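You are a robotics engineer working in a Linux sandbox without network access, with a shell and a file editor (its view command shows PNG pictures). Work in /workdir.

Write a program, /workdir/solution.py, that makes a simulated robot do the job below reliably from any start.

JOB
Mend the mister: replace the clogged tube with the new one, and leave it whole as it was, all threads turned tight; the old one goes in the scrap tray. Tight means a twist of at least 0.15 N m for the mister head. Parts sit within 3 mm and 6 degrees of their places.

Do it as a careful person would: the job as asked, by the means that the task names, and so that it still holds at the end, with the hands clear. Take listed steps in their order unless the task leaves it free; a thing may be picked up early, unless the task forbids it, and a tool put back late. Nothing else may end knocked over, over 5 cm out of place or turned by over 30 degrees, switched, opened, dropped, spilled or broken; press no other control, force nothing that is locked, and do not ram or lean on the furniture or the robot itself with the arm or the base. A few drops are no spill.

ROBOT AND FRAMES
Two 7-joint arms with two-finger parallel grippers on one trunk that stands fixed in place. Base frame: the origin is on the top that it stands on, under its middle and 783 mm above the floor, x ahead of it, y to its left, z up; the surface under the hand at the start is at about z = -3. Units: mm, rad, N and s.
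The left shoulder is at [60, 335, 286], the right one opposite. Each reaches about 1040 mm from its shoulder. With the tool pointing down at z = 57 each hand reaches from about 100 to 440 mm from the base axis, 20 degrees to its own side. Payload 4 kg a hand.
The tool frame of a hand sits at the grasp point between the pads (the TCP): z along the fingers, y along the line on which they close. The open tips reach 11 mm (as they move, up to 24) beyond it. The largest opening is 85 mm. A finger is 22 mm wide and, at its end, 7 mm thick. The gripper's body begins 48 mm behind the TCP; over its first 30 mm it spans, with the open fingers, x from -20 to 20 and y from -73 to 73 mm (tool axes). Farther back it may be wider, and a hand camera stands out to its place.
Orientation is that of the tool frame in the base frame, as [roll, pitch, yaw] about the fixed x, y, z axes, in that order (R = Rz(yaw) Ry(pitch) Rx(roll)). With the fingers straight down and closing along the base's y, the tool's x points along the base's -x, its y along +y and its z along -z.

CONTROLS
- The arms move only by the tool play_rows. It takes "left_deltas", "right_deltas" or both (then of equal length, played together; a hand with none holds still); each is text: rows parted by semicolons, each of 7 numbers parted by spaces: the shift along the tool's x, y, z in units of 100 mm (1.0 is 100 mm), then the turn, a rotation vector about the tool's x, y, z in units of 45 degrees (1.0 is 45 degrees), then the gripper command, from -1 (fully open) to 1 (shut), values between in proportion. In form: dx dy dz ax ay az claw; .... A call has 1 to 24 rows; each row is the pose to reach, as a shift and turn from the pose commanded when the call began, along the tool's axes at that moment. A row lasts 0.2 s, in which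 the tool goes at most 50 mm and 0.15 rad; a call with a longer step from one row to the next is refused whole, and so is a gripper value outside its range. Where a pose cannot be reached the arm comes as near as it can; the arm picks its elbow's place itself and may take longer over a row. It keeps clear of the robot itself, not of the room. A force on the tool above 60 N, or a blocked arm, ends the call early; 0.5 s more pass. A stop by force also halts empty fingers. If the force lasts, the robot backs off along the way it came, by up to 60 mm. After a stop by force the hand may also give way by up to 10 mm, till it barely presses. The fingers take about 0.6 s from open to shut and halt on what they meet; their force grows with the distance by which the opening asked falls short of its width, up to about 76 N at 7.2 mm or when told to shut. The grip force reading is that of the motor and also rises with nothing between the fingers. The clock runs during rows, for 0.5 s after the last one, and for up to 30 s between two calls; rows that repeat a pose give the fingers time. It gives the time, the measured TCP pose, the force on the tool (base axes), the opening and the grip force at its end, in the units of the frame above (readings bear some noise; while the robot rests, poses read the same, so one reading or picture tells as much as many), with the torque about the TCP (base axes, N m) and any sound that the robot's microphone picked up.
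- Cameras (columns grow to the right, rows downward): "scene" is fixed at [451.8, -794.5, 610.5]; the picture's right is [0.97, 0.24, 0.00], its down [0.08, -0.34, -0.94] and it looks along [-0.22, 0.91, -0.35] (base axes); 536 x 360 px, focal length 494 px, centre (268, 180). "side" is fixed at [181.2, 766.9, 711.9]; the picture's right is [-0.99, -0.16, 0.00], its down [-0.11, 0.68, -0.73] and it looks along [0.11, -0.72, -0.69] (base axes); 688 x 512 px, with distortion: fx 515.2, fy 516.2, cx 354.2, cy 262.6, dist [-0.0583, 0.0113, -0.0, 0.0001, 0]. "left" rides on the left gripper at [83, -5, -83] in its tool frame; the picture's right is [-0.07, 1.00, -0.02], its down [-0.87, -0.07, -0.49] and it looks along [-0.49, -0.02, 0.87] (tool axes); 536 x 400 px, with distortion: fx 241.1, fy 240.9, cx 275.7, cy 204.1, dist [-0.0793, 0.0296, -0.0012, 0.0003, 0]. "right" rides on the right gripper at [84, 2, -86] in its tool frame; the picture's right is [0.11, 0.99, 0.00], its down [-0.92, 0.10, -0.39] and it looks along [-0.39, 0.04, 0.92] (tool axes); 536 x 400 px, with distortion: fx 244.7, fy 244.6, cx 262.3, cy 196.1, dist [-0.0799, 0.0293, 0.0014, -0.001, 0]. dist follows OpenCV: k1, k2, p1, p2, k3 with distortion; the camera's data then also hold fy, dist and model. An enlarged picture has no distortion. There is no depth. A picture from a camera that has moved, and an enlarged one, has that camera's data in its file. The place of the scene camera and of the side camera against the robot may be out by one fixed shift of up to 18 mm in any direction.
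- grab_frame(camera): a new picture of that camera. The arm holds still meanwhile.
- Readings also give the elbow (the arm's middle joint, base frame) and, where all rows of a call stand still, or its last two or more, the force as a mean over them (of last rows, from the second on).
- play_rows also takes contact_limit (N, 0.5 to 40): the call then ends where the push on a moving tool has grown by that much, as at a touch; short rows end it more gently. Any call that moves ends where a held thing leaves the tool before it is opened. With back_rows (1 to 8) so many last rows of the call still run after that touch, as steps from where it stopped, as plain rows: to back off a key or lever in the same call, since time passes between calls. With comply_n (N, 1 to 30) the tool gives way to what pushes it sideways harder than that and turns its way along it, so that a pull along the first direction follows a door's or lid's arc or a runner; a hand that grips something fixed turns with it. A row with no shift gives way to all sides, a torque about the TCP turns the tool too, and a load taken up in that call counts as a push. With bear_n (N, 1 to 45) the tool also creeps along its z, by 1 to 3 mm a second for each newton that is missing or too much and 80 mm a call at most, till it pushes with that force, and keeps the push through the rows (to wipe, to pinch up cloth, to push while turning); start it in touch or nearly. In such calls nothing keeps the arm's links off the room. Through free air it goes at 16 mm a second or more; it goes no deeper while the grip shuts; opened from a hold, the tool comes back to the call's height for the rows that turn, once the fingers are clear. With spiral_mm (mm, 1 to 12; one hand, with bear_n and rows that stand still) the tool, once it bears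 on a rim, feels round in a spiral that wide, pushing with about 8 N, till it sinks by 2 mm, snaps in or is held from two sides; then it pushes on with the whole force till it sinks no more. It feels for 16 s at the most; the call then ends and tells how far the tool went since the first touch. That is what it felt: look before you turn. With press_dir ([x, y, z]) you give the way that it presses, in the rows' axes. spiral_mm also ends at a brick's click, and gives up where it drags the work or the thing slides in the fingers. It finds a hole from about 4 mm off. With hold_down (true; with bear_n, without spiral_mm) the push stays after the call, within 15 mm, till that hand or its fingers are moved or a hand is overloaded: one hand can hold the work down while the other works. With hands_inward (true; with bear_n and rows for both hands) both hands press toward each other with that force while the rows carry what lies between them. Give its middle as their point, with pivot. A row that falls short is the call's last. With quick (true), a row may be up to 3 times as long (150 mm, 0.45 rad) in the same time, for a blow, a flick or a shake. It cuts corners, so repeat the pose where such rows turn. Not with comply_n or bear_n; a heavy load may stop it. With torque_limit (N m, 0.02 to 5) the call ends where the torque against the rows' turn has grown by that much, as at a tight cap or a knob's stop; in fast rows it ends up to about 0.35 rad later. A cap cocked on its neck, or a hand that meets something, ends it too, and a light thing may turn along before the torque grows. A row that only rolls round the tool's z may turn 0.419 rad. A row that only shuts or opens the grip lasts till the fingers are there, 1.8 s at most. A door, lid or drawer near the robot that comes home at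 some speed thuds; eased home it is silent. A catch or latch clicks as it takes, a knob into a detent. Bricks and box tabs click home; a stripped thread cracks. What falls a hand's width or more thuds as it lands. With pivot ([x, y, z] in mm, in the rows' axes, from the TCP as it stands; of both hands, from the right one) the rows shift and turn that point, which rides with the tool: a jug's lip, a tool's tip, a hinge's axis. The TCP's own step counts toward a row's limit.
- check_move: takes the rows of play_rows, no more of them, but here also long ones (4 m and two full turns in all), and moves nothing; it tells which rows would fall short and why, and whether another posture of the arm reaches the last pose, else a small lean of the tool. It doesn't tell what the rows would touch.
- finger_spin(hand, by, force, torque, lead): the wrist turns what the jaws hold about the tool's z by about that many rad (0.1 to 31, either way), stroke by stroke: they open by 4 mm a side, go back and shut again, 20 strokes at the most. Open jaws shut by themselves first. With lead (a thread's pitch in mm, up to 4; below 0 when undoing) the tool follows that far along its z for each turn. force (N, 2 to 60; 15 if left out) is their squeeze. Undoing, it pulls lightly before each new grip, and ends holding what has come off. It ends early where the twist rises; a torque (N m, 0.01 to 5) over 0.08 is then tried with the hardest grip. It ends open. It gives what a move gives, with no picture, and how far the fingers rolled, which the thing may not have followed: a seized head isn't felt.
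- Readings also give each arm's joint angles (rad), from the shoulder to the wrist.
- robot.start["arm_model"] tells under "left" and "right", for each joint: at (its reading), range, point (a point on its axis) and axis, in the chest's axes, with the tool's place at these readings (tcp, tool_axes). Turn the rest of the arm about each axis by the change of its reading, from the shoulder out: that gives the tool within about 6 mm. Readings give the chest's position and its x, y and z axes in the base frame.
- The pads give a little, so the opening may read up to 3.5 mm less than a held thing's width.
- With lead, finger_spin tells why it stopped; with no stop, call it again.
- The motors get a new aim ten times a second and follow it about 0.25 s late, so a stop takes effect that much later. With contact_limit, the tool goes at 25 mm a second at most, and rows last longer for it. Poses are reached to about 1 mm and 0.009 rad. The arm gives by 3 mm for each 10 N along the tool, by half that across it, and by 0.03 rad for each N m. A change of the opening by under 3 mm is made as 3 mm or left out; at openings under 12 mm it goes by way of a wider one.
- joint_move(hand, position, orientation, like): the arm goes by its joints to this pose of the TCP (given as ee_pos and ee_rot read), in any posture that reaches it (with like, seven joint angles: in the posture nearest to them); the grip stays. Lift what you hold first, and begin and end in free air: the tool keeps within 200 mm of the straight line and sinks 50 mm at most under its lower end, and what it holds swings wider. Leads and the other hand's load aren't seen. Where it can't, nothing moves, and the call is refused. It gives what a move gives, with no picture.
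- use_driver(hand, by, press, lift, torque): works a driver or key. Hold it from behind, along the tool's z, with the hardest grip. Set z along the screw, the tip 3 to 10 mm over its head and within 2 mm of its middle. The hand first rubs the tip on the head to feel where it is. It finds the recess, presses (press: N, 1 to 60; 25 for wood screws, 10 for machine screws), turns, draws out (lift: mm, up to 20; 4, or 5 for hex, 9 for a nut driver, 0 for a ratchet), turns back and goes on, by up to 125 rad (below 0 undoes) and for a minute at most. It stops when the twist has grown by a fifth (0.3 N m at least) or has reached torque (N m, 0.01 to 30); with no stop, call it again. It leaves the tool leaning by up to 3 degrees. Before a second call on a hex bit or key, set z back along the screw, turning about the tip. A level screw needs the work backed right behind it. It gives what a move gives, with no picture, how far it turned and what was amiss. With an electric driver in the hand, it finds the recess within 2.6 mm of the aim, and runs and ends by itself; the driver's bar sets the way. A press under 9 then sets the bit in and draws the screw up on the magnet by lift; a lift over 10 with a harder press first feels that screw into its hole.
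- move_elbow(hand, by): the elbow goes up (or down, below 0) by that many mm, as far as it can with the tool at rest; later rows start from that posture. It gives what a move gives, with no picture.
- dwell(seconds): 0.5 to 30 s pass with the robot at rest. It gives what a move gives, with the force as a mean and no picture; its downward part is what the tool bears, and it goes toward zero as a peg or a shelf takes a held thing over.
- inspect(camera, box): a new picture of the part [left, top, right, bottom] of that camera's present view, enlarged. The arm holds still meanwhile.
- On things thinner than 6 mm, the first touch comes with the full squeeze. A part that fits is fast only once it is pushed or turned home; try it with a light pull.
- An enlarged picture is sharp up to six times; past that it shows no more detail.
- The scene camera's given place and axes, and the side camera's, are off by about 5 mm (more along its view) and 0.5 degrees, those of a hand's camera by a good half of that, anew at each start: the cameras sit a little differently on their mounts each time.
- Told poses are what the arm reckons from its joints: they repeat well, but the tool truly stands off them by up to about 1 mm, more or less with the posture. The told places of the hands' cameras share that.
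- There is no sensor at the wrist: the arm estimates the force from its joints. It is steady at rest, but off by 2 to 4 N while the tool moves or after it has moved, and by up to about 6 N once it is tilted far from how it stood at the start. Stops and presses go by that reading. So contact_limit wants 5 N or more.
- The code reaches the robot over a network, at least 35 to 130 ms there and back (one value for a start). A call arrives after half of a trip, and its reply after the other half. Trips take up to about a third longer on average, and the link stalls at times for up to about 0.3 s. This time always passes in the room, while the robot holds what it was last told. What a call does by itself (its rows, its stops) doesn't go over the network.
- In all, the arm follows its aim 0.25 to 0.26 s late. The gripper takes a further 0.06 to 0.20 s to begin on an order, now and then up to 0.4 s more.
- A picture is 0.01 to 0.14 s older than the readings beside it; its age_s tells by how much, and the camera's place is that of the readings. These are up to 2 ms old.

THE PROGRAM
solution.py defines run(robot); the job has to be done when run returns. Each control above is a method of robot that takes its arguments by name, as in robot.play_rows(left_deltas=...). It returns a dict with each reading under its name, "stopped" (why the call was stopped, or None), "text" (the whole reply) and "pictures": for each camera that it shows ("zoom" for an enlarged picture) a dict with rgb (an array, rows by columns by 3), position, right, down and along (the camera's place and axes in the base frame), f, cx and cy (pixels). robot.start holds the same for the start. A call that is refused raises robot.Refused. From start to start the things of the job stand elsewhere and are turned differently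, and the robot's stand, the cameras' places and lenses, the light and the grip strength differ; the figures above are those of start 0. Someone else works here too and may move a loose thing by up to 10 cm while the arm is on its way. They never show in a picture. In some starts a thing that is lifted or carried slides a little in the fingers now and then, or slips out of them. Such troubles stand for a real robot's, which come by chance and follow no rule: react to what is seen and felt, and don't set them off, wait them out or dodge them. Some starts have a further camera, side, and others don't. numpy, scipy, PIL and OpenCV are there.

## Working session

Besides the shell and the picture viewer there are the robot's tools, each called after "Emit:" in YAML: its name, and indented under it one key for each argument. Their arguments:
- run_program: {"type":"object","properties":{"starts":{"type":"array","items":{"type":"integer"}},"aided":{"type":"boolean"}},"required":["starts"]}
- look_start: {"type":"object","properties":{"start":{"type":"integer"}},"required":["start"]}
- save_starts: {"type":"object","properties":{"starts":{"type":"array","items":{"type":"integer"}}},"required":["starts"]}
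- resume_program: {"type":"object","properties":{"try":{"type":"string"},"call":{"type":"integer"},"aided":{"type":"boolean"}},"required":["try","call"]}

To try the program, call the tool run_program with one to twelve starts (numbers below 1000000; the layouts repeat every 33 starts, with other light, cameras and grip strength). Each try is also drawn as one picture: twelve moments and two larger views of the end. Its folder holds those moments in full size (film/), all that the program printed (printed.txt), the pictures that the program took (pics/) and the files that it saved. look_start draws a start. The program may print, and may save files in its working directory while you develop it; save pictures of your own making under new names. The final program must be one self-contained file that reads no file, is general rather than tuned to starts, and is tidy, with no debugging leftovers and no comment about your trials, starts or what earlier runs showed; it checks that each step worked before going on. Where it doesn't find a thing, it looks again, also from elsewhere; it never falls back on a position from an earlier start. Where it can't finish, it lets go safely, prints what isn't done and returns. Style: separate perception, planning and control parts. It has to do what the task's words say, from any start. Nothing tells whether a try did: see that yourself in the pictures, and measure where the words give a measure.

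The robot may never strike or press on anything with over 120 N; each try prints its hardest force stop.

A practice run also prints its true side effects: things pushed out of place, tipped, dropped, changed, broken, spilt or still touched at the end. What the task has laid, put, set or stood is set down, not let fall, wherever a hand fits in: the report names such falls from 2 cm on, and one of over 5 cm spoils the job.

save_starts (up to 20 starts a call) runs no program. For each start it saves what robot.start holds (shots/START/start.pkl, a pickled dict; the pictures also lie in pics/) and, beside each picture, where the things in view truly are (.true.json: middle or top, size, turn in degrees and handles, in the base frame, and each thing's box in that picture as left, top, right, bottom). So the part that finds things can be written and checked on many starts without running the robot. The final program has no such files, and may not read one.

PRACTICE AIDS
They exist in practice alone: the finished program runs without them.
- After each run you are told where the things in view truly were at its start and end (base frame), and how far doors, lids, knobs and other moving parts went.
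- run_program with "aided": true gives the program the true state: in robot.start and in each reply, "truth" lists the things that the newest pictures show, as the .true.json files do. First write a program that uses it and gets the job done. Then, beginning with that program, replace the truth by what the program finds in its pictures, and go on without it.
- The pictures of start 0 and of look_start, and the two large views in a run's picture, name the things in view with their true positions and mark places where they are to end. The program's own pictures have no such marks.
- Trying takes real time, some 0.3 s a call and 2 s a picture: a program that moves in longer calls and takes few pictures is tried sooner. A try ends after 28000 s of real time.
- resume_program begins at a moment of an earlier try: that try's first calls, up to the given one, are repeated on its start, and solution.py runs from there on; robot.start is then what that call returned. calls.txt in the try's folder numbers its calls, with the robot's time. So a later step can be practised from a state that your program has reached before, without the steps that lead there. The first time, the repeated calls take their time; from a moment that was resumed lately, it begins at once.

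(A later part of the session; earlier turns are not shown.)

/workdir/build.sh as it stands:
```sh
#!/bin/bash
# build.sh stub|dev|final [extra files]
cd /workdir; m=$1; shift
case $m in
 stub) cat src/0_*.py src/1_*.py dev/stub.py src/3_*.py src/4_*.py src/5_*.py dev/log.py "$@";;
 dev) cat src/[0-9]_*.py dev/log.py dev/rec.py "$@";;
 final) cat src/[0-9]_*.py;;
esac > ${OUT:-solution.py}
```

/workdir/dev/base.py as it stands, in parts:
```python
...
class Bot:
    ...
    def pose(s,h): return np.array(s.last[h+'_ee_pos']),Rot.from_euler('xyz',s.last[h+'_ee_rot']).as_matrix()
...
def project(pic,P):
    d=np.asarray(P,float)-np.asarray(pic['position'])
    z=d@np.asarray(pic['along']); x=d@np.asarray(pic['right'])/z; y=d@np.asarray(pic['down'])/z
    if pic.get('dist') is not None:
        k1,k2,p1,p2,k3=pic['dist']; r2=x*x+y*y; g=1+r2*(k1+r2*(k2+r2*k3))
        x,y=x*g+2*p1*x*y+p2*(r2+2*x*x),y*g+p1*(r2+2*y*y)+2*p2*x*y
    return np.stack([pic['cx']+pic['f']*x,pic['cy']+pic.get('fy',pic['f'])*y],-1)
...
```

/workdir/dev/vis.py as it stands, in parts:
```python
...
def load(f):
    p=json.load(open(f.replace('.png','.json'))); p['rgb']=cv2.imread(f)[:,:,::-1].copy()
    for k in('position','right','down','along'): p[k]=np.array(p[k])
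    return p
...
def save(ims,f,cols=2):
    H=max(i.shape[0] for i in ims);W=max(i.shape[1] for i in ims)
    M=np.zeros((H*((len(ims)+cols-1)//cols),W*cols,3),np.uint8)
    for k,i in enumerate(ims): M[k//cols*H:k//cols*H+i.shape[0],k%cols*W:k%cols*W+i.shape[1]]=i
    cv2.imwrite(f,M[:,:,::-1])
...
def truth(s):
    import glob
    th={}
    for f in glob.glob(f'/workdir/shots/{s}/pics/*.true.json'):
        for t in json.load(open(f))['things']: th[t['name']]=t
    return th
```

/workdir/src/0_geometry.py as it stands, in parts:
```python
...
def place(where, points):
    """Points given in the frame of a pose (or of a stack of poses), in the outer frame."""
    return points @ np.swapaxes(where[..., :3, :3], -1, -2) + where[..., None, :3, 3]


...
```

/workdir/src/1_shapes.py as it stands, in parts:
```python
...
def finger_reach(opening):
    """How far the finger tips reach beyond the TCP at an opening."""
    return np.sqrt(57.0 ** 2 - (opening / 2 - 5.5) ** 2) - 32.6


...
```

```bash
cd /workdir && cat dev/fake.py; ls runs/014_start3 | tr '\n' ' '; du -sh runs; cat shots/0/pics/*left*.true.json | head -c 2500
```

```text
"""Kinematic stand-in for the robot: tests planning and the job's logic on saved layouts."""
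import os
os.environ['OMP_NUM_THREADS']=os.environ['OPENBLAS_NUM_THREADS']='1'
import sys,pickle,time,subprocess,importlib.util,traceback,numpy as np
sys.path.insert(0,'/workdir/dev')
from vis import truth
from scipy.spatial.transform import Rotation
def module():
    f=f'/tmp/sol_{os.getpid()}.py'
    subprocess.run(['/workdir/build.sh','stub'],env=dict(os.environ,OUT=f))
    spec=importlib.util.spec_from_file_location('S',f); S=importlib.util.module_from_spec(spec); spec.loader.exec_module(S); S.Eyes.RECORD=False
    return S
S=module(); pose=S.pose; Z=S.Z
class Fake:
    class Refused(Exception): pass
    def __init__(s,n,move=None):
        d=pickle.load(open(f'/workdir/shots/{n}/start.pkl','rb')); t=truth(n); d['pictures']={}
        s.start=d; s.t=0; s.arm={h:S.Arm(d,h) for h in('left','right')}
        s.q={h:np.array(d[h+'_joint angles']) for h in s.arm}; s.w={h:85. for h in s.arm}
        s.aim={h:s.tool(h) for h in s.arm}; d.update(s.reply())
        s.s=k=t['mister bottle']['size'][2]/128; z=t['mister bottle']['foot_top_z'][0]; s.z=z
        xy={'b':np.array(t['mister bottle']['centre'][:2]),'h':np.array(t['tube holder']['centre'][:2]),'t':np.array(t['scrap']['top'][:2])}
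        yaw=np.radians(t['scrap']['yaw']); s.size=[t['scrap']['size'][0]+7,t['scrap']['size'][1]+7,30]
        if move is not None:
            r=np.random.default_rng(move*100+n)
            for _ in range(200):
                new=dict(xy); w=r.choice(list('bht')); new[w]=xy[w]+r.uniform(40,100)*S.level(r.uniform(0,7))[:2]
                out=lambda p:np.linalg.norm(np.maximum(0,np.abs((p-new['t'])@pose(turn=Z*yaw)[:2,:2])-np.array(s.size[:2])/2))
                if np.linalg.norm(new['b']-new['h'])>75 and out(new['b'])>45 and out(new['h'])>35 and out(np.array([60,330]))>70 and new['t'][1]<xy['t'][1]+20 and new['b'][1]>xy['b'][1]-40 and np.linalg.norm(new[w]-[60,330])>120: xy=new;break
        s.xy=xy
        B=pose((*xy['b'],z)); H=pose((*xy['h'],z)); s.thread=0.
        s.P={'mister bottle':B,'tube holder':H,'scrap tray':pose((*xy['t'],z),Z*yaw),'mister head':B@pose(Z*115*k,Z*np.radians(t['mister head']['yaw']+180+(move or 0)*77)),
             'clogged tube':B@pose(Z*10*k),'new tube':H@pose(Z*5.7*k)}
        s.held=None; s.swings=0
    def tool(s,h): return s.arm[h].forward(s.q[h][None])[0][0]
    def reply(s,stopped=None,text=''):
        r={'t':round(s.t,1),'stopped':stopped,'text':text}
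        for h in s.arm:
            T=s.tool(h); m=max(0,-(getattr(s,'thread',0) or 0))*14*(s.held=='mister head' if hasattr(s,'held') else 0)
            r.update({h+'_ee_pos':T[:3,3].round(1).tolist(),h+'_ee_rot':Rotation.from_matrix(T[:3,:3]).as_euler('xyz'),h+'_joint angles':s.q[h],h+'_grip_width':round(s.w[h],1),h+'_contact_force':0,h+'_moment':[0,0,round(m if h=='left' else -m,2)]})
        return r
    def grab_frame(s,camera):
        return dict(pictures={},truth=[dict(name=n,pose=P.copy(),centre=P[:3,3],yaw=0,tilt=0,size=s.size if 'tray' in n else [0,0,128*s.s],foot_top_z=[s.z]) for n,P in s.P.items() if n!='clogged tube' or s.thread is None])
    def joint_move(s,hand,position,orientation,like):
        s.t+=np.abs(s.q[hand]-like).max()/0.3; s.q[hand]=np.array(like); s.aim[hand]=s.tool(hand); s.swings+=1
        if hand=='left' and s.held: s.P[s.held]=s.tool(hand)@s.grasp
        return s.reply()
    def play_rows(s,left_deltas=None,right_deltas=None,contact_limit=None,torque_limit=None,**k):
        h='left' if left_deltas else 'right'; rows=np.array([[float(v) for v in r.split()] for r in (left_deltas or right_deltas).split(';')])
        A=prev=s.aim[h]; s.t+=.6; goals=[A@pose(r[:3]*100,r[3:6]*np.pi/4) for r in rows]
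        for g in goals:
            d,a=S.offset(prev,g); prev=g
            if np.linalg.norm(d)>50 or np.linalg.norm(a)>(0.419 if np.linalg.norm(a[:2])<1e-3 else 0.15): raise s.Refused('long step')
        for r,g in zip(rows,goals):
            s.t+=.2; q,ok=s.arm[h].solve(g[None],s.q[h][None],8)
            if not ok[0] or s.arm[h].margin(q).min()<0: s.aim[h]=s.tool(h); return s.reply(text='out of reach')
            if h=='left' and s.held:
                new=g@s.grasp; d,a=S.offset(s.P[s.held],new); B=s.P['mister bottle']; rel=np.linalg.inv(B)@new; over=np.hypot(*rel[:2,3])<5
                if s.held=='mister head' and s.thread is not None:
                    if d[2]>0.9: return s.reply('touch')
                    s.thread+=a[2]
                    if s.thread>2.2*S.TURN+0.01: s.thread=None
                    elif s.thread<-0.03 and torque_limit: s.q[h]=q[0]; s.aim[h]=g; s.P[s.held]=new; return s.reply('torque')
                elif contact_limit and d[2]<0 and rel[2,3]<(121.6*s.s if s.held=='mister head' else 10*s.s)*over-.1:
                    if s.held=='mister head' and over: s.thread=2.2*S.TURN
                    return s.reply('touch')
                s.P[s.held]=new
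            s.q[h]=q[0]; s.aim[h]=g; w=(1-r[6])/2*85
            if h=='right': s.w[h]=max(w,58*s.s); continue
            if s.held and w>s.w[h]:
                if s.held=='clogged tube': s.drop=S.place(s.P[s.held],np.array([[0,0,120*s.s]]))[0,2]-s.z-4-13*s.s; P=s.P[s.held]; hd=S.level(S.azimuth_of(P[:3,2])); s.P[s.held]=S.frame(P[:3,3],np.cross(hd,Z),S.unit(hd+.07*Z))
                s.held=None
            if not s.held:
                s.w[h]=w
                for n,z,wd in(('mister head',50,24),('clogged tube',135,12),('new tube',135,12)):
                    if w<wd and np.linalg.norm(S.place(s.P[n],np.array([[0,0,z*s.s]]))[0]-g[:3,3])<30:
                        s.held=n; s.grasp=np.linalg.inv(g)@s.P[n]; s.w[h]=wd*s.s
                        if 'tube' in n: s.leans=getattr(s,'leans',[])+[int(round(np.degrees(np.arctan2(-s.grasp[0,2],-s.grasp[2,2]))))]
                        break
        return s.reply()
def one(a):
    import io,contextlib
    n,move=a
    os.makedirs(f'/tmp/fake/{n}_{move}',exist_ok=True); os.chdir(f'/tmp/fake/{n}_{move}'); open('log.txt','w')
    f=Fake(n,move); t=time.process_time(); out=io.StringIO()
    with contextlib.redirect_stdout(out):
        try: S.run(f)
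        except Exception: print(' '.join(traceback.format_exc().split())[-260:])
    lines=list(dict.fromkeys(l for l in out.getvalue().split('\n') if l and not l.startswith(('Done','Not done'))))
    return f"{n} {move} {'ok' if 'Done' in out.getvalue() else 'FAIL '+str({k:v.round().tolist() for k,v in f.xy.items()})} t={f.t:.0f} cpu={time.process_time()-t:.0f} swings={f.swings} leans={getattr(f,'leans',0)} drop={getattr(f,'drop',-1):.0f} "+'\n    '.join(lines)
if __name__=='__main__':
    from multiprocessing import Pool
    ns=eval(sys.argv[1]); moves=eval(sys.argv[2]) if len(sys.argv)>2 else [None]
    import re,collections
    with Pool(2) as p: R=p.map(one,[(n,m) for m in moves for n in ns],1)
    open('/tmp/fake/all.txt','w').write('\n'.join(R))
    bad=[r for r in R if 'FAIL' in r or 'Trying' in r]; print(len(R),'runs',len(bad),'with trouble',sum('FAIL' in r for r in R),'failed')
    for r in bad[:10]: print(r[:420])
    for k in('t','cpu','swings','drop'): print(k,np.percentile([float(re.search(rf' {k}=(\S+)',r).group(1)) for r in R if 'FAIL' not in r] or [0],[0,50,90,100]),end='; ')
    print(collections.Counter(re.search(r'leans=(\S+)',r).group(1) for r in R))
calls.txt film film.png log.txt look001.pkl look002.pkl look003.pkl look004.pkl look005.pkl look006.pkl look007.pkl look008.pkl look009.pkl look010.pkl look011.pkl look012.pkl look013.pkl look014.pkl look015.pkl look016.pkl look017.pkl look018.pkl look019.pkl look020.pkl look021.pkl look022.pkl look023.pkl look024.pkl look025.pkl looks.txt pics printed.txt solution.py 1001M	runs
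{"time_s": 0.0, "things": [{"name": "mister bottle", "centre": [310.0, 132.0, 66.0], "size": [62.0, 62.0, 137.0], "yaw": 161.0, "tilt": 0, "foot_top_z": [-3.0, 134.0], "box": [77, 76, 147, 123]}, {"name": "new tube", "centre": [378.0, 268.0, 78.0], "size": [28.0, 28.0, 149.0], "yaw": -28.0, "tilt": 0, "foot_top_z": [3.0, 152.0], "box": [180, 136, 202, 158]}, {"name": "mister head", "centre": [295.0, 134.0, 154.0], "size": [79.0, 39.0, 64.0], "yaw": -5.0, "tilt": 0, "foot_top_z": [122.0, 186.0], "box": [7, 51, 98, 131]}, {"name": "scrap", "top": [297.0, 335.0, 1.0], "size": [172.0, 64.0], "yaw": -116.0}, {"name": "tube holder", "centre": [378.0, 268.0, 43.0], "size": [51.0, 51.0, 92.0], "yaw": -114.0, "tilt": 0, "foot_top_z": [-3.0, 89.0], "box": [182, 113, 226, 156]}, {"name": "scrap tray", "centre": [297.0, 335.0, 13.0], "size": [178.0, 71.0, 31.0], "yaw": -116.0, "tilt": 0, "foot_top_z": [-3.0, 28.0], "box": [180, 30, 296, 118]}, {"name": "iron rest", "centre": [287.0, -99.0, 11.0], "size": [287.0, 131.0, 28.0], "yaw": -99.0, "tilt": 0, "foot_top_z": [-3.0, 25.0], "box": [-5, 51, 89, 141]}, {"name": "lid", "centre": [756.0, 572.0, 382.0], "size": [58.0, 58.0, 40.0], "yaw": -115.0, "tilt": 0, "foot_top_z": [362.0, 402.0]}, {"name": "lint roller", "centre": [549.0, 742.0, 141.0], "size": [219.0, 52.0, 52.0], "yaw": -121.0, "tilt": 0, "foot_top_z": [115.0, 167.0], "handles": [[579.0, 791.0, 141.0]], "box": [430, 189, 534, 256]}, {"name": "white napkin", "centre": [600.0, 168.0, -2.0], "corners": [[743.0, -21.0, -1.0], [780.0, 324.0, -2.0], [439.0, 373.0, -2.0], [403.0, 27.0, -2.0]], "top_z": 0.0, "own_corners": [[439.0, 373.0, -2.0], [403.0, 27.0, -2.0], [743.0, -21.0, -1.0], [780.0, 324.0, -2.0]], "lies_open": 1.0, "box": [95, 150, 270, 284]}]}
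```

```bash
cd /workdir && cat > dev/rd.py <<'EOF'
import pickle,glob,sys,cv2,numpy as np
sys.path.insert(0,'/workdir/dev')
from vis import save
def look(run,n):
    d=pickle.load(open(f'/workdir/runs/{run}/look{n:03d}.pkl','rb'))
    for p in d['pics'].values(): p['rgb']=cv2.imdecode(p['rgb'],1)
    return d
def count(run): return len(glob.glob(f'/workdir/runs/{run}/look*.pkl'))
def label(im,t):
    im=im.copy(); cv2.putText(im,t,(3,14),0,.45,(255,255,0),1,cv2.LINE_AA); return im
RUNS=sorted(f.split('/')[-2] for f in glob.glob('/workdir/runs/01[234]*/look001.pkl'))
EOF
python - <<'EOF'
import sys; sys.path.insert(0,'dev')
from rd import *
run='014_start22'
ims=[]
for n in range(1,count(run)+1):
    d=look(run,n); print(n,d['thing'],d['held'],d['holding'],list(d['pics']),d['readings']['t'])
    for c in('left','right'): ims.append(label(cv2.resize(d['pics'][c]['rgb'],None,fx=.6,fy=.6,interpolation=cv2.INTER_AREA),f"{n} {d['thing']} {c}"))
save(ims,'/tmp/a.png',6)
print({k:v for k,v in d['pics']['left'].items() if k!='rgb'})
EOF
```

```text
1 bottle None False ['left', 'right', 'scene', 'side'] 19.2
2 scrap tray None False ['left', 'right', 'scene', 'side'] 21.6
3 scrap tray None False ['left', 'right', 'scene', 'side'] 24.7
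4 bottle None False ['left', 'right', 'scene', 'side'] 31.1
5 bottle None True ['left', 'right', 'scene', 'side'] 38.4
6 mister head None True ['left', 'right', 'scene', 'side'] 49.3
7 mister head mister head True ['left', 'right', 'scene', 'side'] 141.6
8 clogged tube None True ['left', 'right', 'scene', 'side'] 150.8
9 clogged tube None True ['left', 'right', 'scene', 'side'] 159.3
10 scrap tray clogged tube True ['left', 'right', 'scene', 'side'] 184.3
11 clogged tube clogged tube True ['left', 'right', 'scene', 'side'] 185.8
12 clogged tube None True ['left', 'right', 'scene', 'side'] 195.2
13 new tube None True ['left', 'right', 'scene', 'side'] 206.6
14 bottle new tube True ['left', 'right', 'scene', 'side'] 226.6
15 new tube new tube True ['left', 'right', 'scene', 'side'] 228.1
16 new tube None True ['left', 'right', 'scene', 'side'] 243.0
17 mister head None True ['left', 'right', 'scene', 'side'] 248.7
18 bottle mister head True ['left', 'right', 'scene', 'side'] 261.4
19 mister head mister head True ['left', 'right', 'scene', 'side'] 262.9
20 mister head None True ['left', 'right', 'scene', 'side'] 388.2
{'position': array([286.2, 398.6, 316.4]), 'right': array([-0.2331, -0.972 ,  0.0285]), 'down': array([-0.9025,  0.2272,  0.3659]), 'along': array([-0.3622,  0.0596, -0.9302]), 'f': 258.8, 'cx': 272.5, 'cy': 198.6, 'fy': 258.9, 'dist': array([-0.0733,  0.0159, -0.0015, -0.0002,  0.    ]), 'model': 'radial', 'age_s': 0.029}
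```

View /tmp/a.png

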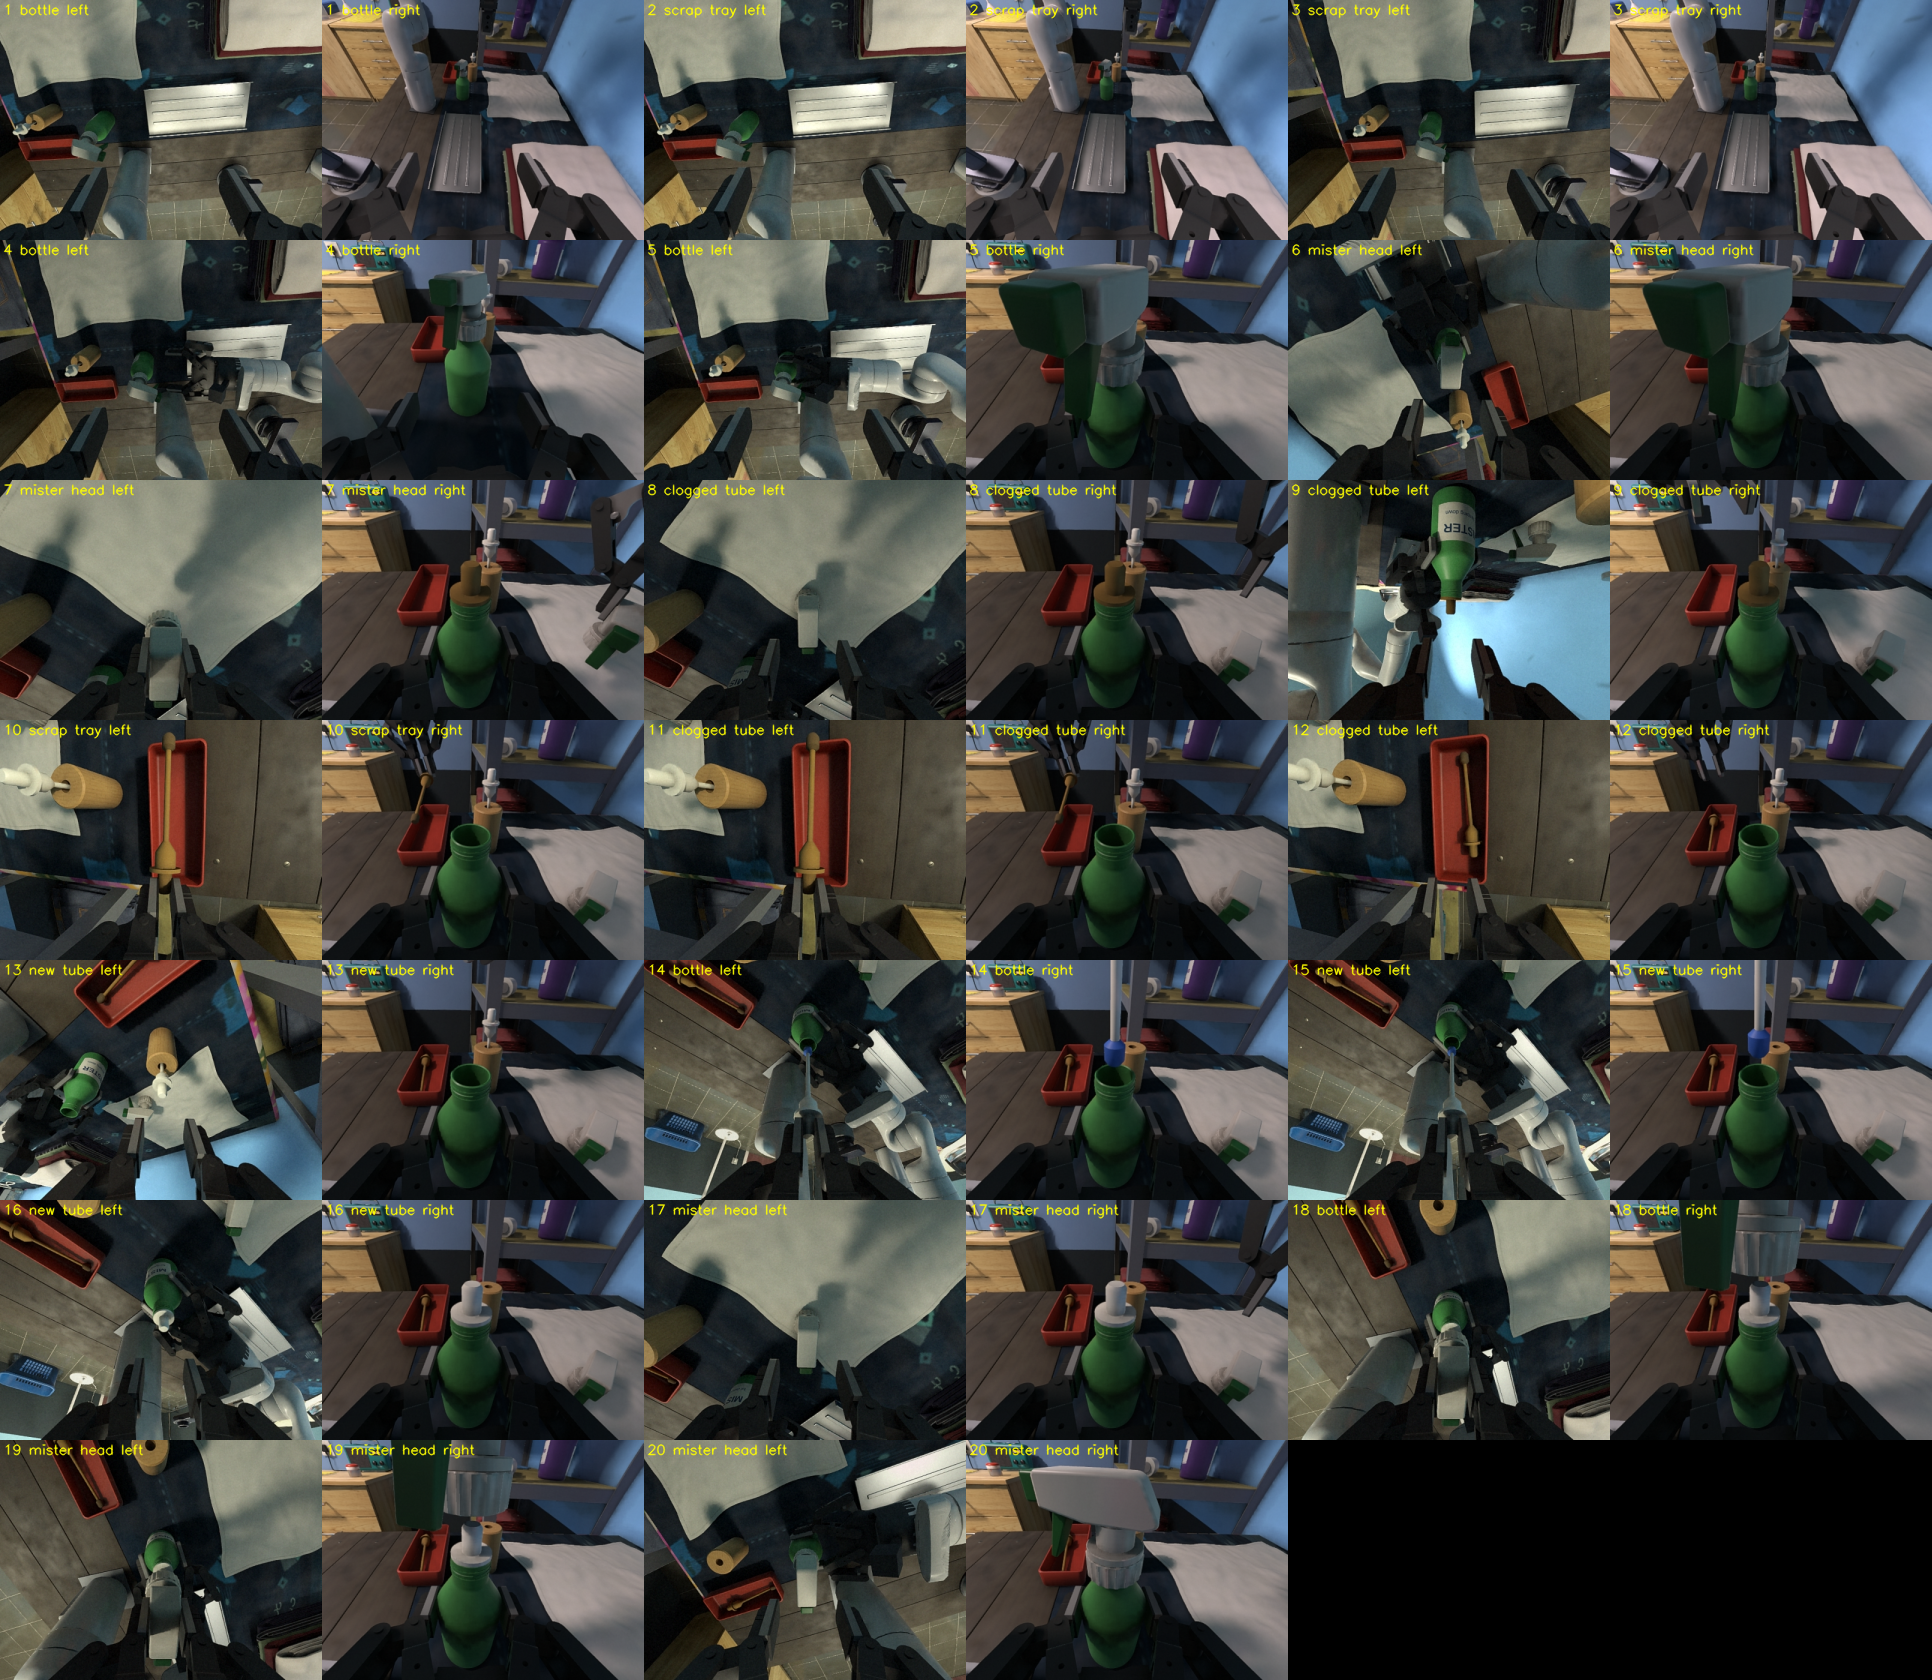

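```bash
cd /workdir && python - <<'EOF'
import sys; sys.path.insert(0,'dev')
from rd import *
ims=[]
for run in RUNS:
    d=look(run,1)
    for c in('left','right'): ims.append(label(cv2.resize(d['pics'][c]['rgb'],None,fx=.6,fy=.6,interpolation=cv2.INTER_AREA),f"{run} {c}"))
save(ims,'/tmp/a.png',6)
EOF
```

```text
(no output)
```

View /tmp/a.png

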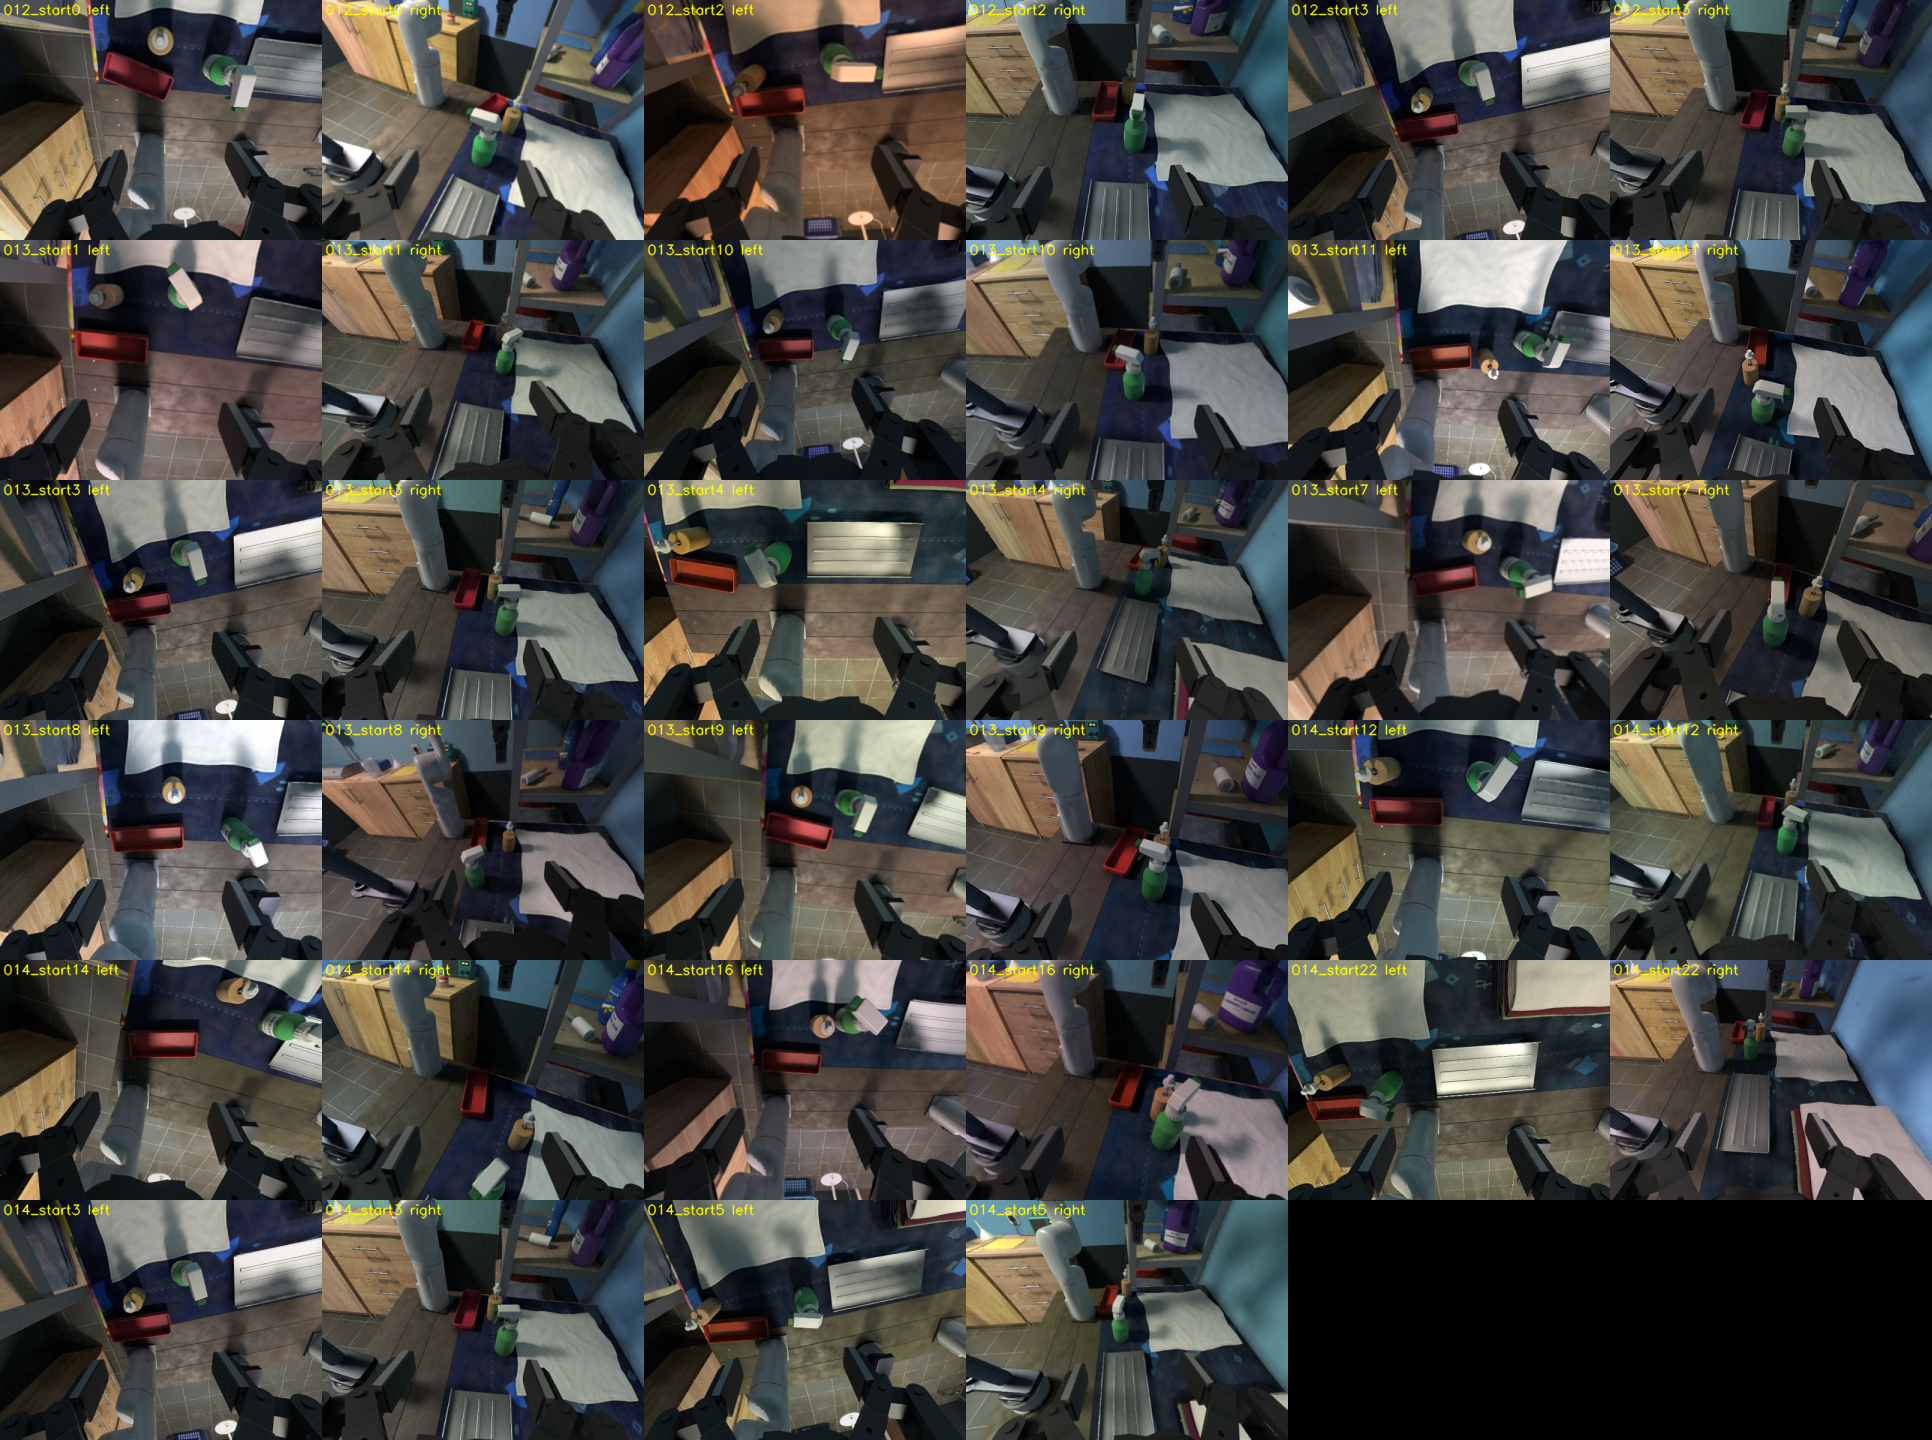

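```bash
cd /workdir && cat >> dev/rd.py <<'EOF'
def module(*parts):
    import types
    S=types.ModuleType('S'); src=''.join(open(f).read() for p in parts for f in sorted(glob.glob(f'/workdir/src/{p}_*.py')))
    open('/tmp/S.py','w').write(src); exec(compile(src,'/tmp/S.py','exec'),S.__dict__); return S
def tool(d,h):
    from scipy.spatial.transform import Rotation
    T=np.eye(4); T[:3,3]=d['readings'][h+'_ee_pos']; T[:3,:3]=Rotation.from_euler('xyz',d['readings'][h+'_ee_rot']).as_matrix(); return T
def bright(im,g=.6): return (255*(im/255.)**g).astype(np.uint8)
EOF
python - <<'EOF'
import sys; sys.path.insert(0,'dev')
from rd import *
from base import project
S=module(0,1)
ims=[]
for run,n,c in (('014_start22',1,'left'),('014_start22',13,'left'),('014_start22',1,'right'),('013_start8',1,'left'),('012_start2',1,'left'),('013_start9',1,'right')):
    d=look(run,n); p=d['pics'][c]; T=tool(d,c); w=d['readings'][c+'_grip_width']; tip=S.finger_reach(w)
    for s in(-1,1):
        P=np.array([(x,s*(w/2+y),tip-z) for x in(-11,11) for y in(0,7) for z in(0,37.5)])
        uv=project(p,S.place(T,P)); u,v=uv.mean(0).astype(int); k=4
        im=cv2.resize(bright(p['rgb'])[v-55:v+55,u-55:u+55],None,fx=k,fy=k,interpolation=cv2.INTER_CUBIC)
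        for q in uv: cv2.circle(im,tuple(((q-(u-55,v-55))*k).astype(int)),2,(255,0,0),-1)
        ims.append(label(im,f'{run} {c} {w}'))
save(ims,'/tmp/a.png',4)
EOF
```

```text
(no output)
```

View /tmp/a.png

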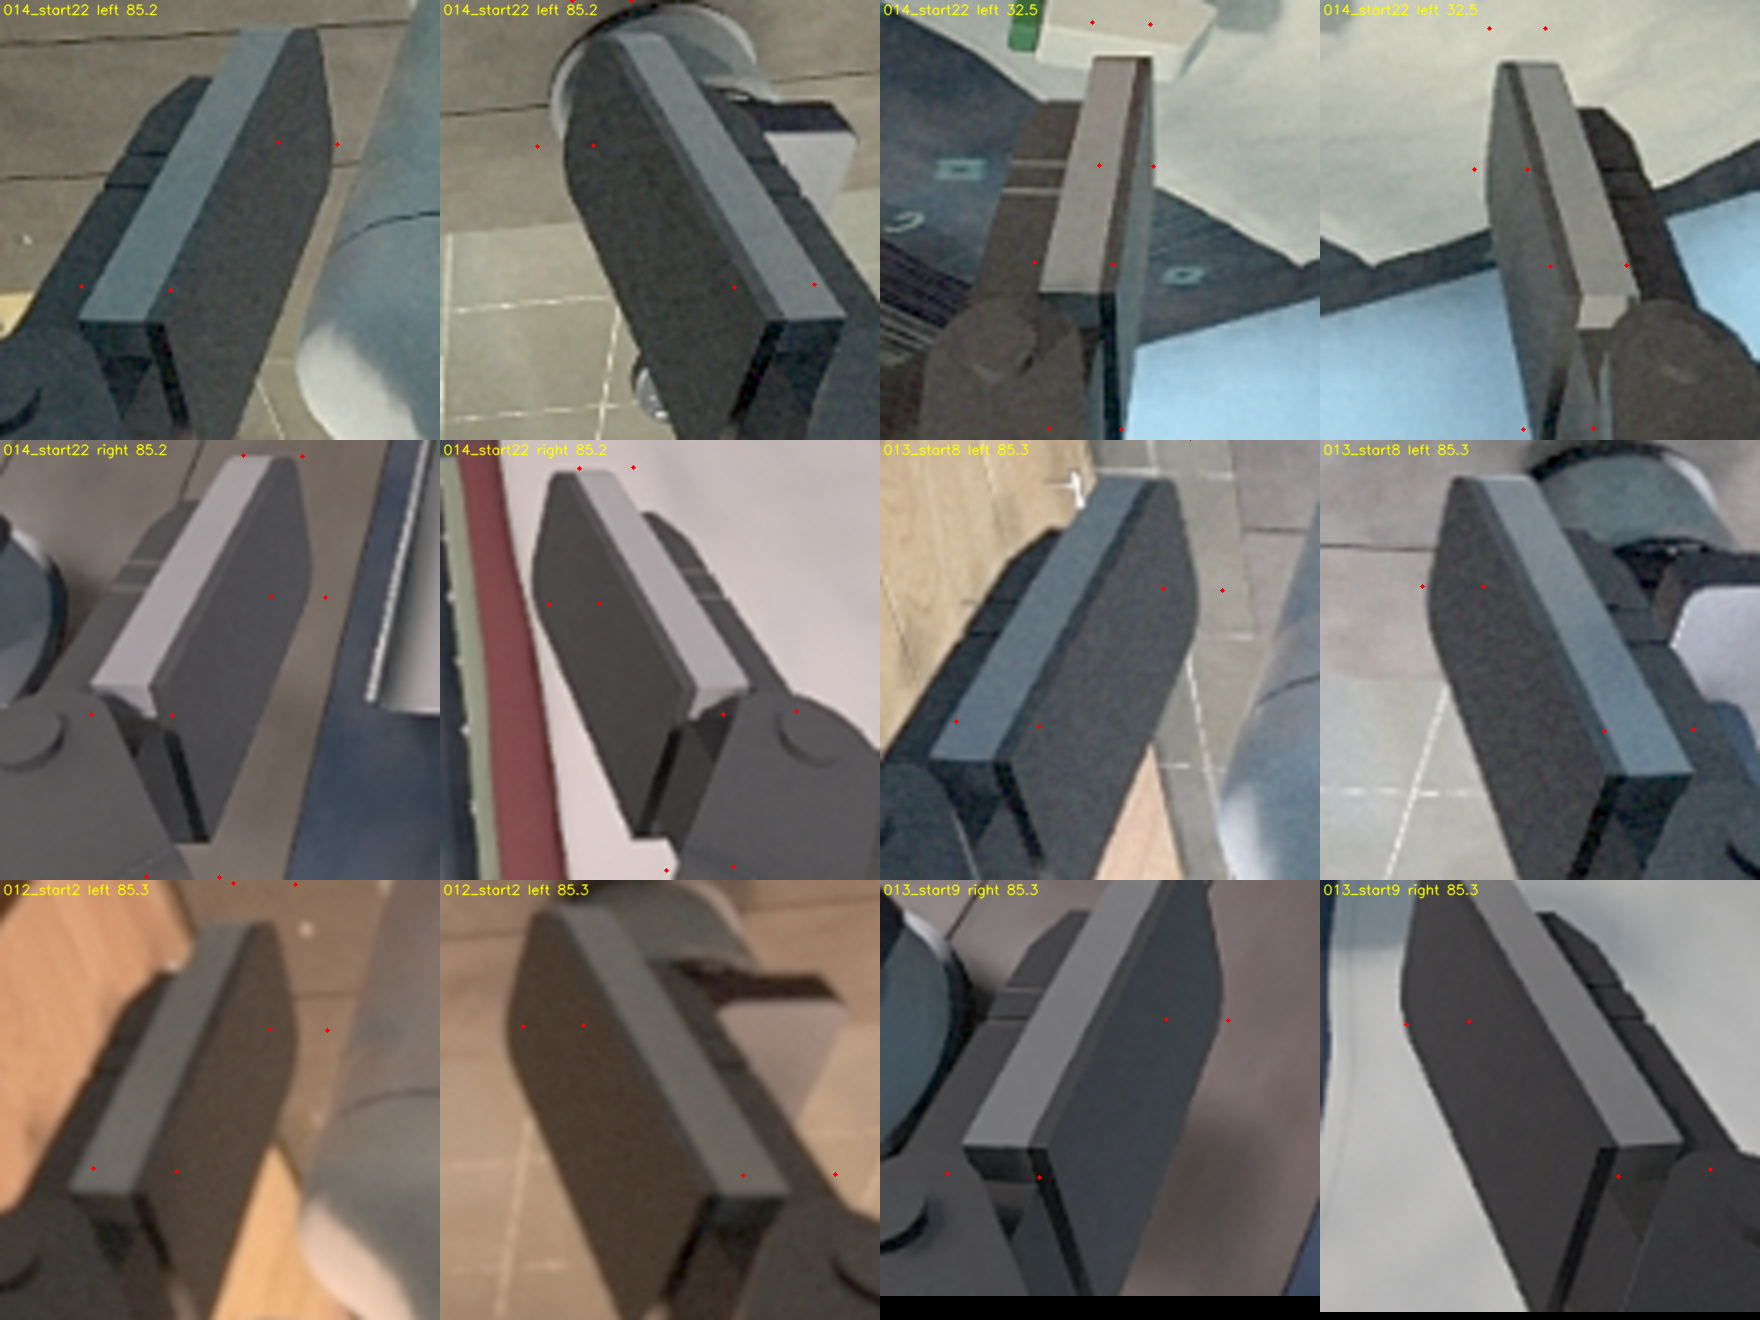

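```bash
cd /workdir && cat >> dev/rd.py <<'EOF'
NAMES={'mister bottle':'bottle','mister head':'head','new tube':'new_tube','clogged tube':'old_tube','tube holder':'holder','scrap tray':'tray'}
def true_scale(run):
    from vis import truth
    t=truth(int(run.split('start')[1])) if int(run.split('start')[1])<40 else look(run,1)['truth']
    return (t['mister bottle']['size'][2]+t['new tube']['size'][2]+t['tube holder']['size'][2])/(128+139+86)
def true_pose(S,d,name,s):
    t=d['truth'].get(name)
    if t is None: return None
    c,yaw,tilt=np.array(t['centre'],float),np.radians(t['yaw']),t['tilt']; Z=S.Z
    if name=='mister bottle': return S.pose(c-Z*64*s)
    if name=='tube holder': return S.pose(c-Z*43*s)
    if name=='scrap tray': return S.pose(c-Z*t['size'][2]/2,Z*yaw)
    if name=='mister head': return S.pose(c,Z*(yaw+np.pi))@S.pose(np.array([-14.75,0,-30])*s)
    if tilt<10: return S.pose(c-Z*69.5*s)
    B=d['belief'][name].copy(); B[:3,3]=c-B[:3,2]*69.5*s; return B
EOF
cat > /tmp/c1.py <<'EOF'
import sys; sys.path.insert(0,'/workdir/dev')
from rd import *
from base import project
from scipy.optimize import minimize
S=module(0,1)
def samp(im,uv):
    sh=uv.shape[:-1]; uv=(uv-.5).astype('f4').reshape(-1,sh[-1],2)
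    return cv2.remap(im,uv[...,0],uv[...,1],cv2.INTER_LINEAR,borderMode=cv2.BORDER_REPLICATE).reshape(sh)
def model(w,g=(1.2,7.5,37.5,2.5)):
    tip=S.finger_reach(w); y0,y1,back,front=g; P=[];N=[];sg=[]
    for s in(-1,1):
        for z in np.linspace(6,35,15):
            P+=[(11,s*(w/2+y0),tip-z),(11,s*(w/2+y1),tip-z)];N+=[(0,-s,0),(0,s,0)];sg+=[1,z>14]
        for y in np.linspace(y0+1,y1-1,8):
            P+=[(11,s*(w/2+y),tip-back),(11,s*(w/2+y),tip-front)];N+=[(0,0,-1.3),(0,0,1.8)];sg+=[0,0]
    return np.array(P),np.array(N,float),np.array(sg,bool)
def score(p,L,T,w,offs,h,g=(1.2,7.5,37.5,2.5)):
    P,N,sg=model(w,g); Q=P[None]-offs[:,None]
    d=samp(L,project(p,S.place(T,Q-h*N)))-samp(L,project(p,S.place(T,Q+h*N)))
    return np.tanh(np.where(sg,d,abs(d))/.4).mean(1)
def calib(d,c,g=(1.2,7.5,37.5,2.5)):
    p=d['pics'][c];T=tool(d,c);w=d['readings'][c+'_grip_width']; L=np.log(cv2.GaussianBlur(p['rgb'].mean(2).astype('f4'),(0,0),.7)+15)
    o=np.zeros(3); G=np.stack(np.meshgrid(*[np.arange(-7,8)]*3),-1).reshape(-1,3)
    for step,h in((1,1),(.25,.5),(.06,.4)):
        sc=score(p,L,T,w,o+G*step,h,g); o=o+G[sc.argmax()]*step
    return o,sc.max(),(p,L,T,w)
if __name__=='__main__':
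  np.set_printoptions(precision=1,suppress=True,linewidth=200)
  for run in RUNS:
    out=[]
    for n,c in((1,'left'),(5,'left'),(8,'left'),(12,'left'),(1,'right'),(2,'right')):
        if n>count(run): continue
        d=look(run,n); o,s,_=calib(d,c); out.append(f"{c[0]}{d['readings'][c+'_grip_width']:.0f} {o} {s:.2f}")
    print(run[4:],' | '.join(out))
EOF
python /tmp/c1.py
```

```text
start0 l85 [0.1 1.1 0.2] 0.63 | l26 [ 3.6  1.1 -3.5] 0.48 | l12 [ 6.8  0.6 -6.4] 0.62 | l32 [ 0.4  0.9 -0.4] 0.56 | r85 [ 1.4 -1.7 -2.6] 0.69 | r85 [ 1.2 -1.6 -2.5] 0.77
start2 l85 [2.1 2.8 0.3] 0.59 | l24 [ 5.6  2.6 -2.6] 0.48 | l12 [ 5.9  2.2 -3.2] 0.63 | l32 [1.8 2.5 0.9] 0.73 | r85 [ 4.4  1.8 -4.8] 0.68 | r85 [ 4.8  1.6 -5.2] 0.69
start3 l85 [-0.3  2.3  1.9] 0.61 | l46 [-0.3  1.6  2.3] 0.59 | l46 [-0.8  1.8  2.2] 0.55 | l46 [-0.6  1.8  1.9] 0.55 | r85 [ 1.6  3.  -1.2] 0.64 | r85 [ 1.4  2.9 -0.7] 0.72
start1 l85 [-1.9 -0.3  3.1] 0.53 | l22 [ 2.6 -0.2 -1.9] 0.42 | l11 [ 5.2  0.  -4.2] 0.64 | l11 [ 5.1 -0.1 -4.2] 0.67 | r85 [-2.1  2.7  0.8] 0.69 | r85 [-1.9  2.8  0.8] 0.68
start10 l85 [ 3.4 -0.2 -1.5] 0.62 | l22 [ 8.2 -0.4 -6.4] 0.46 | l11 [ 8.9 -0.1 -7. ] 0.65 | l11 [ 8.3 -0.2 -6.2] 0.54 | r85 [-1.6  0.8  2.6] 0.72 | r85 [-1.2  0.4  2.1] 0.79
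start11 l85 [-2.3 -0.9 -1.3] 0.65 | l23 [ 2.2 -1.2 -5.8] 0.48 | l12 [ 5.2 -1.4 -8.6] 0.54 | l11 [ 4.1 -1.9 -7.8] 0.60 | r85 [-0.2 -0.7  1.6] 0.59 | r85 [ 0.6 -1.   1. ] 0.65
start3 l85 [-0.5  1.9  2.2] 0.61 | l24 [ 2.8  2.1 -1.7] 0.51 | l11 [ 3.1  2.2 -1.2] 0.71 | l11 [ 4.1  2.5 -3. ] 0.69 | r85 [ 1.6  3.2 -1. ] 0.65 | r85 [ 1.4  2.7 -1.1] 0.67
start4 l85 [-2.5  0.6 -7.1] 0.55 | l24 [ 1.6  0.8 -4. ] 0.31 | l12 [-0.8  0.2 -9.2] 0.47 | l12 [ 5.6  0.2 -9.2] 0.56 | r85 [ 4.2  1.5 -1.6] 0.70 | r85 [ 4.6  1.2 -2.5] 0.72
start7 l85 [-0.1  1.9 -7.1] 0.60 | l25 [-3.6 -7.1  4.8] 0.29 | l12 [ 2.   1.2 -9.2] 0.50 | l12 [ 3.2  1.1 -9.2] 0.46 | r85 [-0.4 -1.3  0.4] 0.63 | r85 [-0.1 -2.1 -0.1] 0.77
start8 l85 [1.2 1.5 3. ] 0.64 | l22 [ 5.   1.  -0.9] 0.39 | l11 [ 6.7  1.1 -1.9] 0.69 | l11 [ 9.2  1.3 -4.1] 0.64 | r85 [ 1.9  2.3 -6.3] 0.65 | r85 [ 2.2  1.9 -6.4] 0.75
start9 l85 [-2.7  2.4  2.2] 0.59 | l24 [ 0.6  2.4 -0.8] 0.46 | l12 [ 2.7  3.  -3.4] 0.65 | l12 [ 3.9  2.9 -4.1] 0.66 | r85 [ 0.2  0.5 -2.4] 0.63 | r85 [ 0.9  0.1 -2.7] 0.70
start12 l85 [ 2.2  1.4 -3.1] 0.56 | l24 [ 5.   1.1 -6.2] 0.48 | l12 [ 8.2  1.8 -8.9] 0.54 | l12 [ 8.   1.4 -9.2] 0.66 | r85 [ 1.9  2.  -4.4] 0.65 | r85 [ 1.8  1.9 -4.6] 0.69
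start14 l85 [0.2 0.6 0.5] 0.58 | l22 [ 3.5  0.6 -3.6] 0.48 | l11 [ 5.7  0.7 -6.2] 0.66 | l11 [ 7.7  0.6 -8.1] 0.66 | r85 [ 0.9 -0.5  2.8] 0.70 | r85 [ 0.7 -0.4  2.7] 0.74
start16 l85 [-1.7 -0.9  5.1] 0.65 | l26 [ 1.8 -0.7  1.4] 0.43 | l12 [ 2.9 -1.1  0.3] 0.67 | l12 [ 4.1 -0.8  0.1] 0.65 | r85 [ 0.2 -0.1  1.8] 0.69 | r85 [ 0.3 -0.2  1.7] 0.68
start22 l85 [ 0.4 -0.7  2.7] 0.61 | l85 [ 0.4 -0.6  2.6] 0.55 | l46 [ 0.6 -0.9  2.7] 0.60 | l24 [ 0.7 -0.8  2.3] 0.71 | r85 [ 0.7  2.2 -3.2] 0.68 | r85 [ 0.7  2.2 -3.2] 0.68
start3 l85 [-0.1  2.   1.8] 0.61 | l24 [ 3.1  1.8 -1.6] 0.50 | l11 [ 3.4  2.2 -2.2] 0.72 | l11 [ 4.4  2.4 -2.7] 0.60 | r85 [ 1.6  2.9 -1.1] 0.66 | r85 [ 1.2  2.9 -0.5] 0.68
start5 l85 [ 3.4  0.2 -4.5] 0.57 | l23 [ 8.1  0.4 -9.2] 0.44 | l11 [ 5.7  1.9 -6.6] 0.42 | l11 [ 8.2  0.2 -9.2] 0.54 | r85 [ 1.4 -2.3 -4.9] 0.66 | r85 [ 1.6 -2.2 -5. ] 0.78
```

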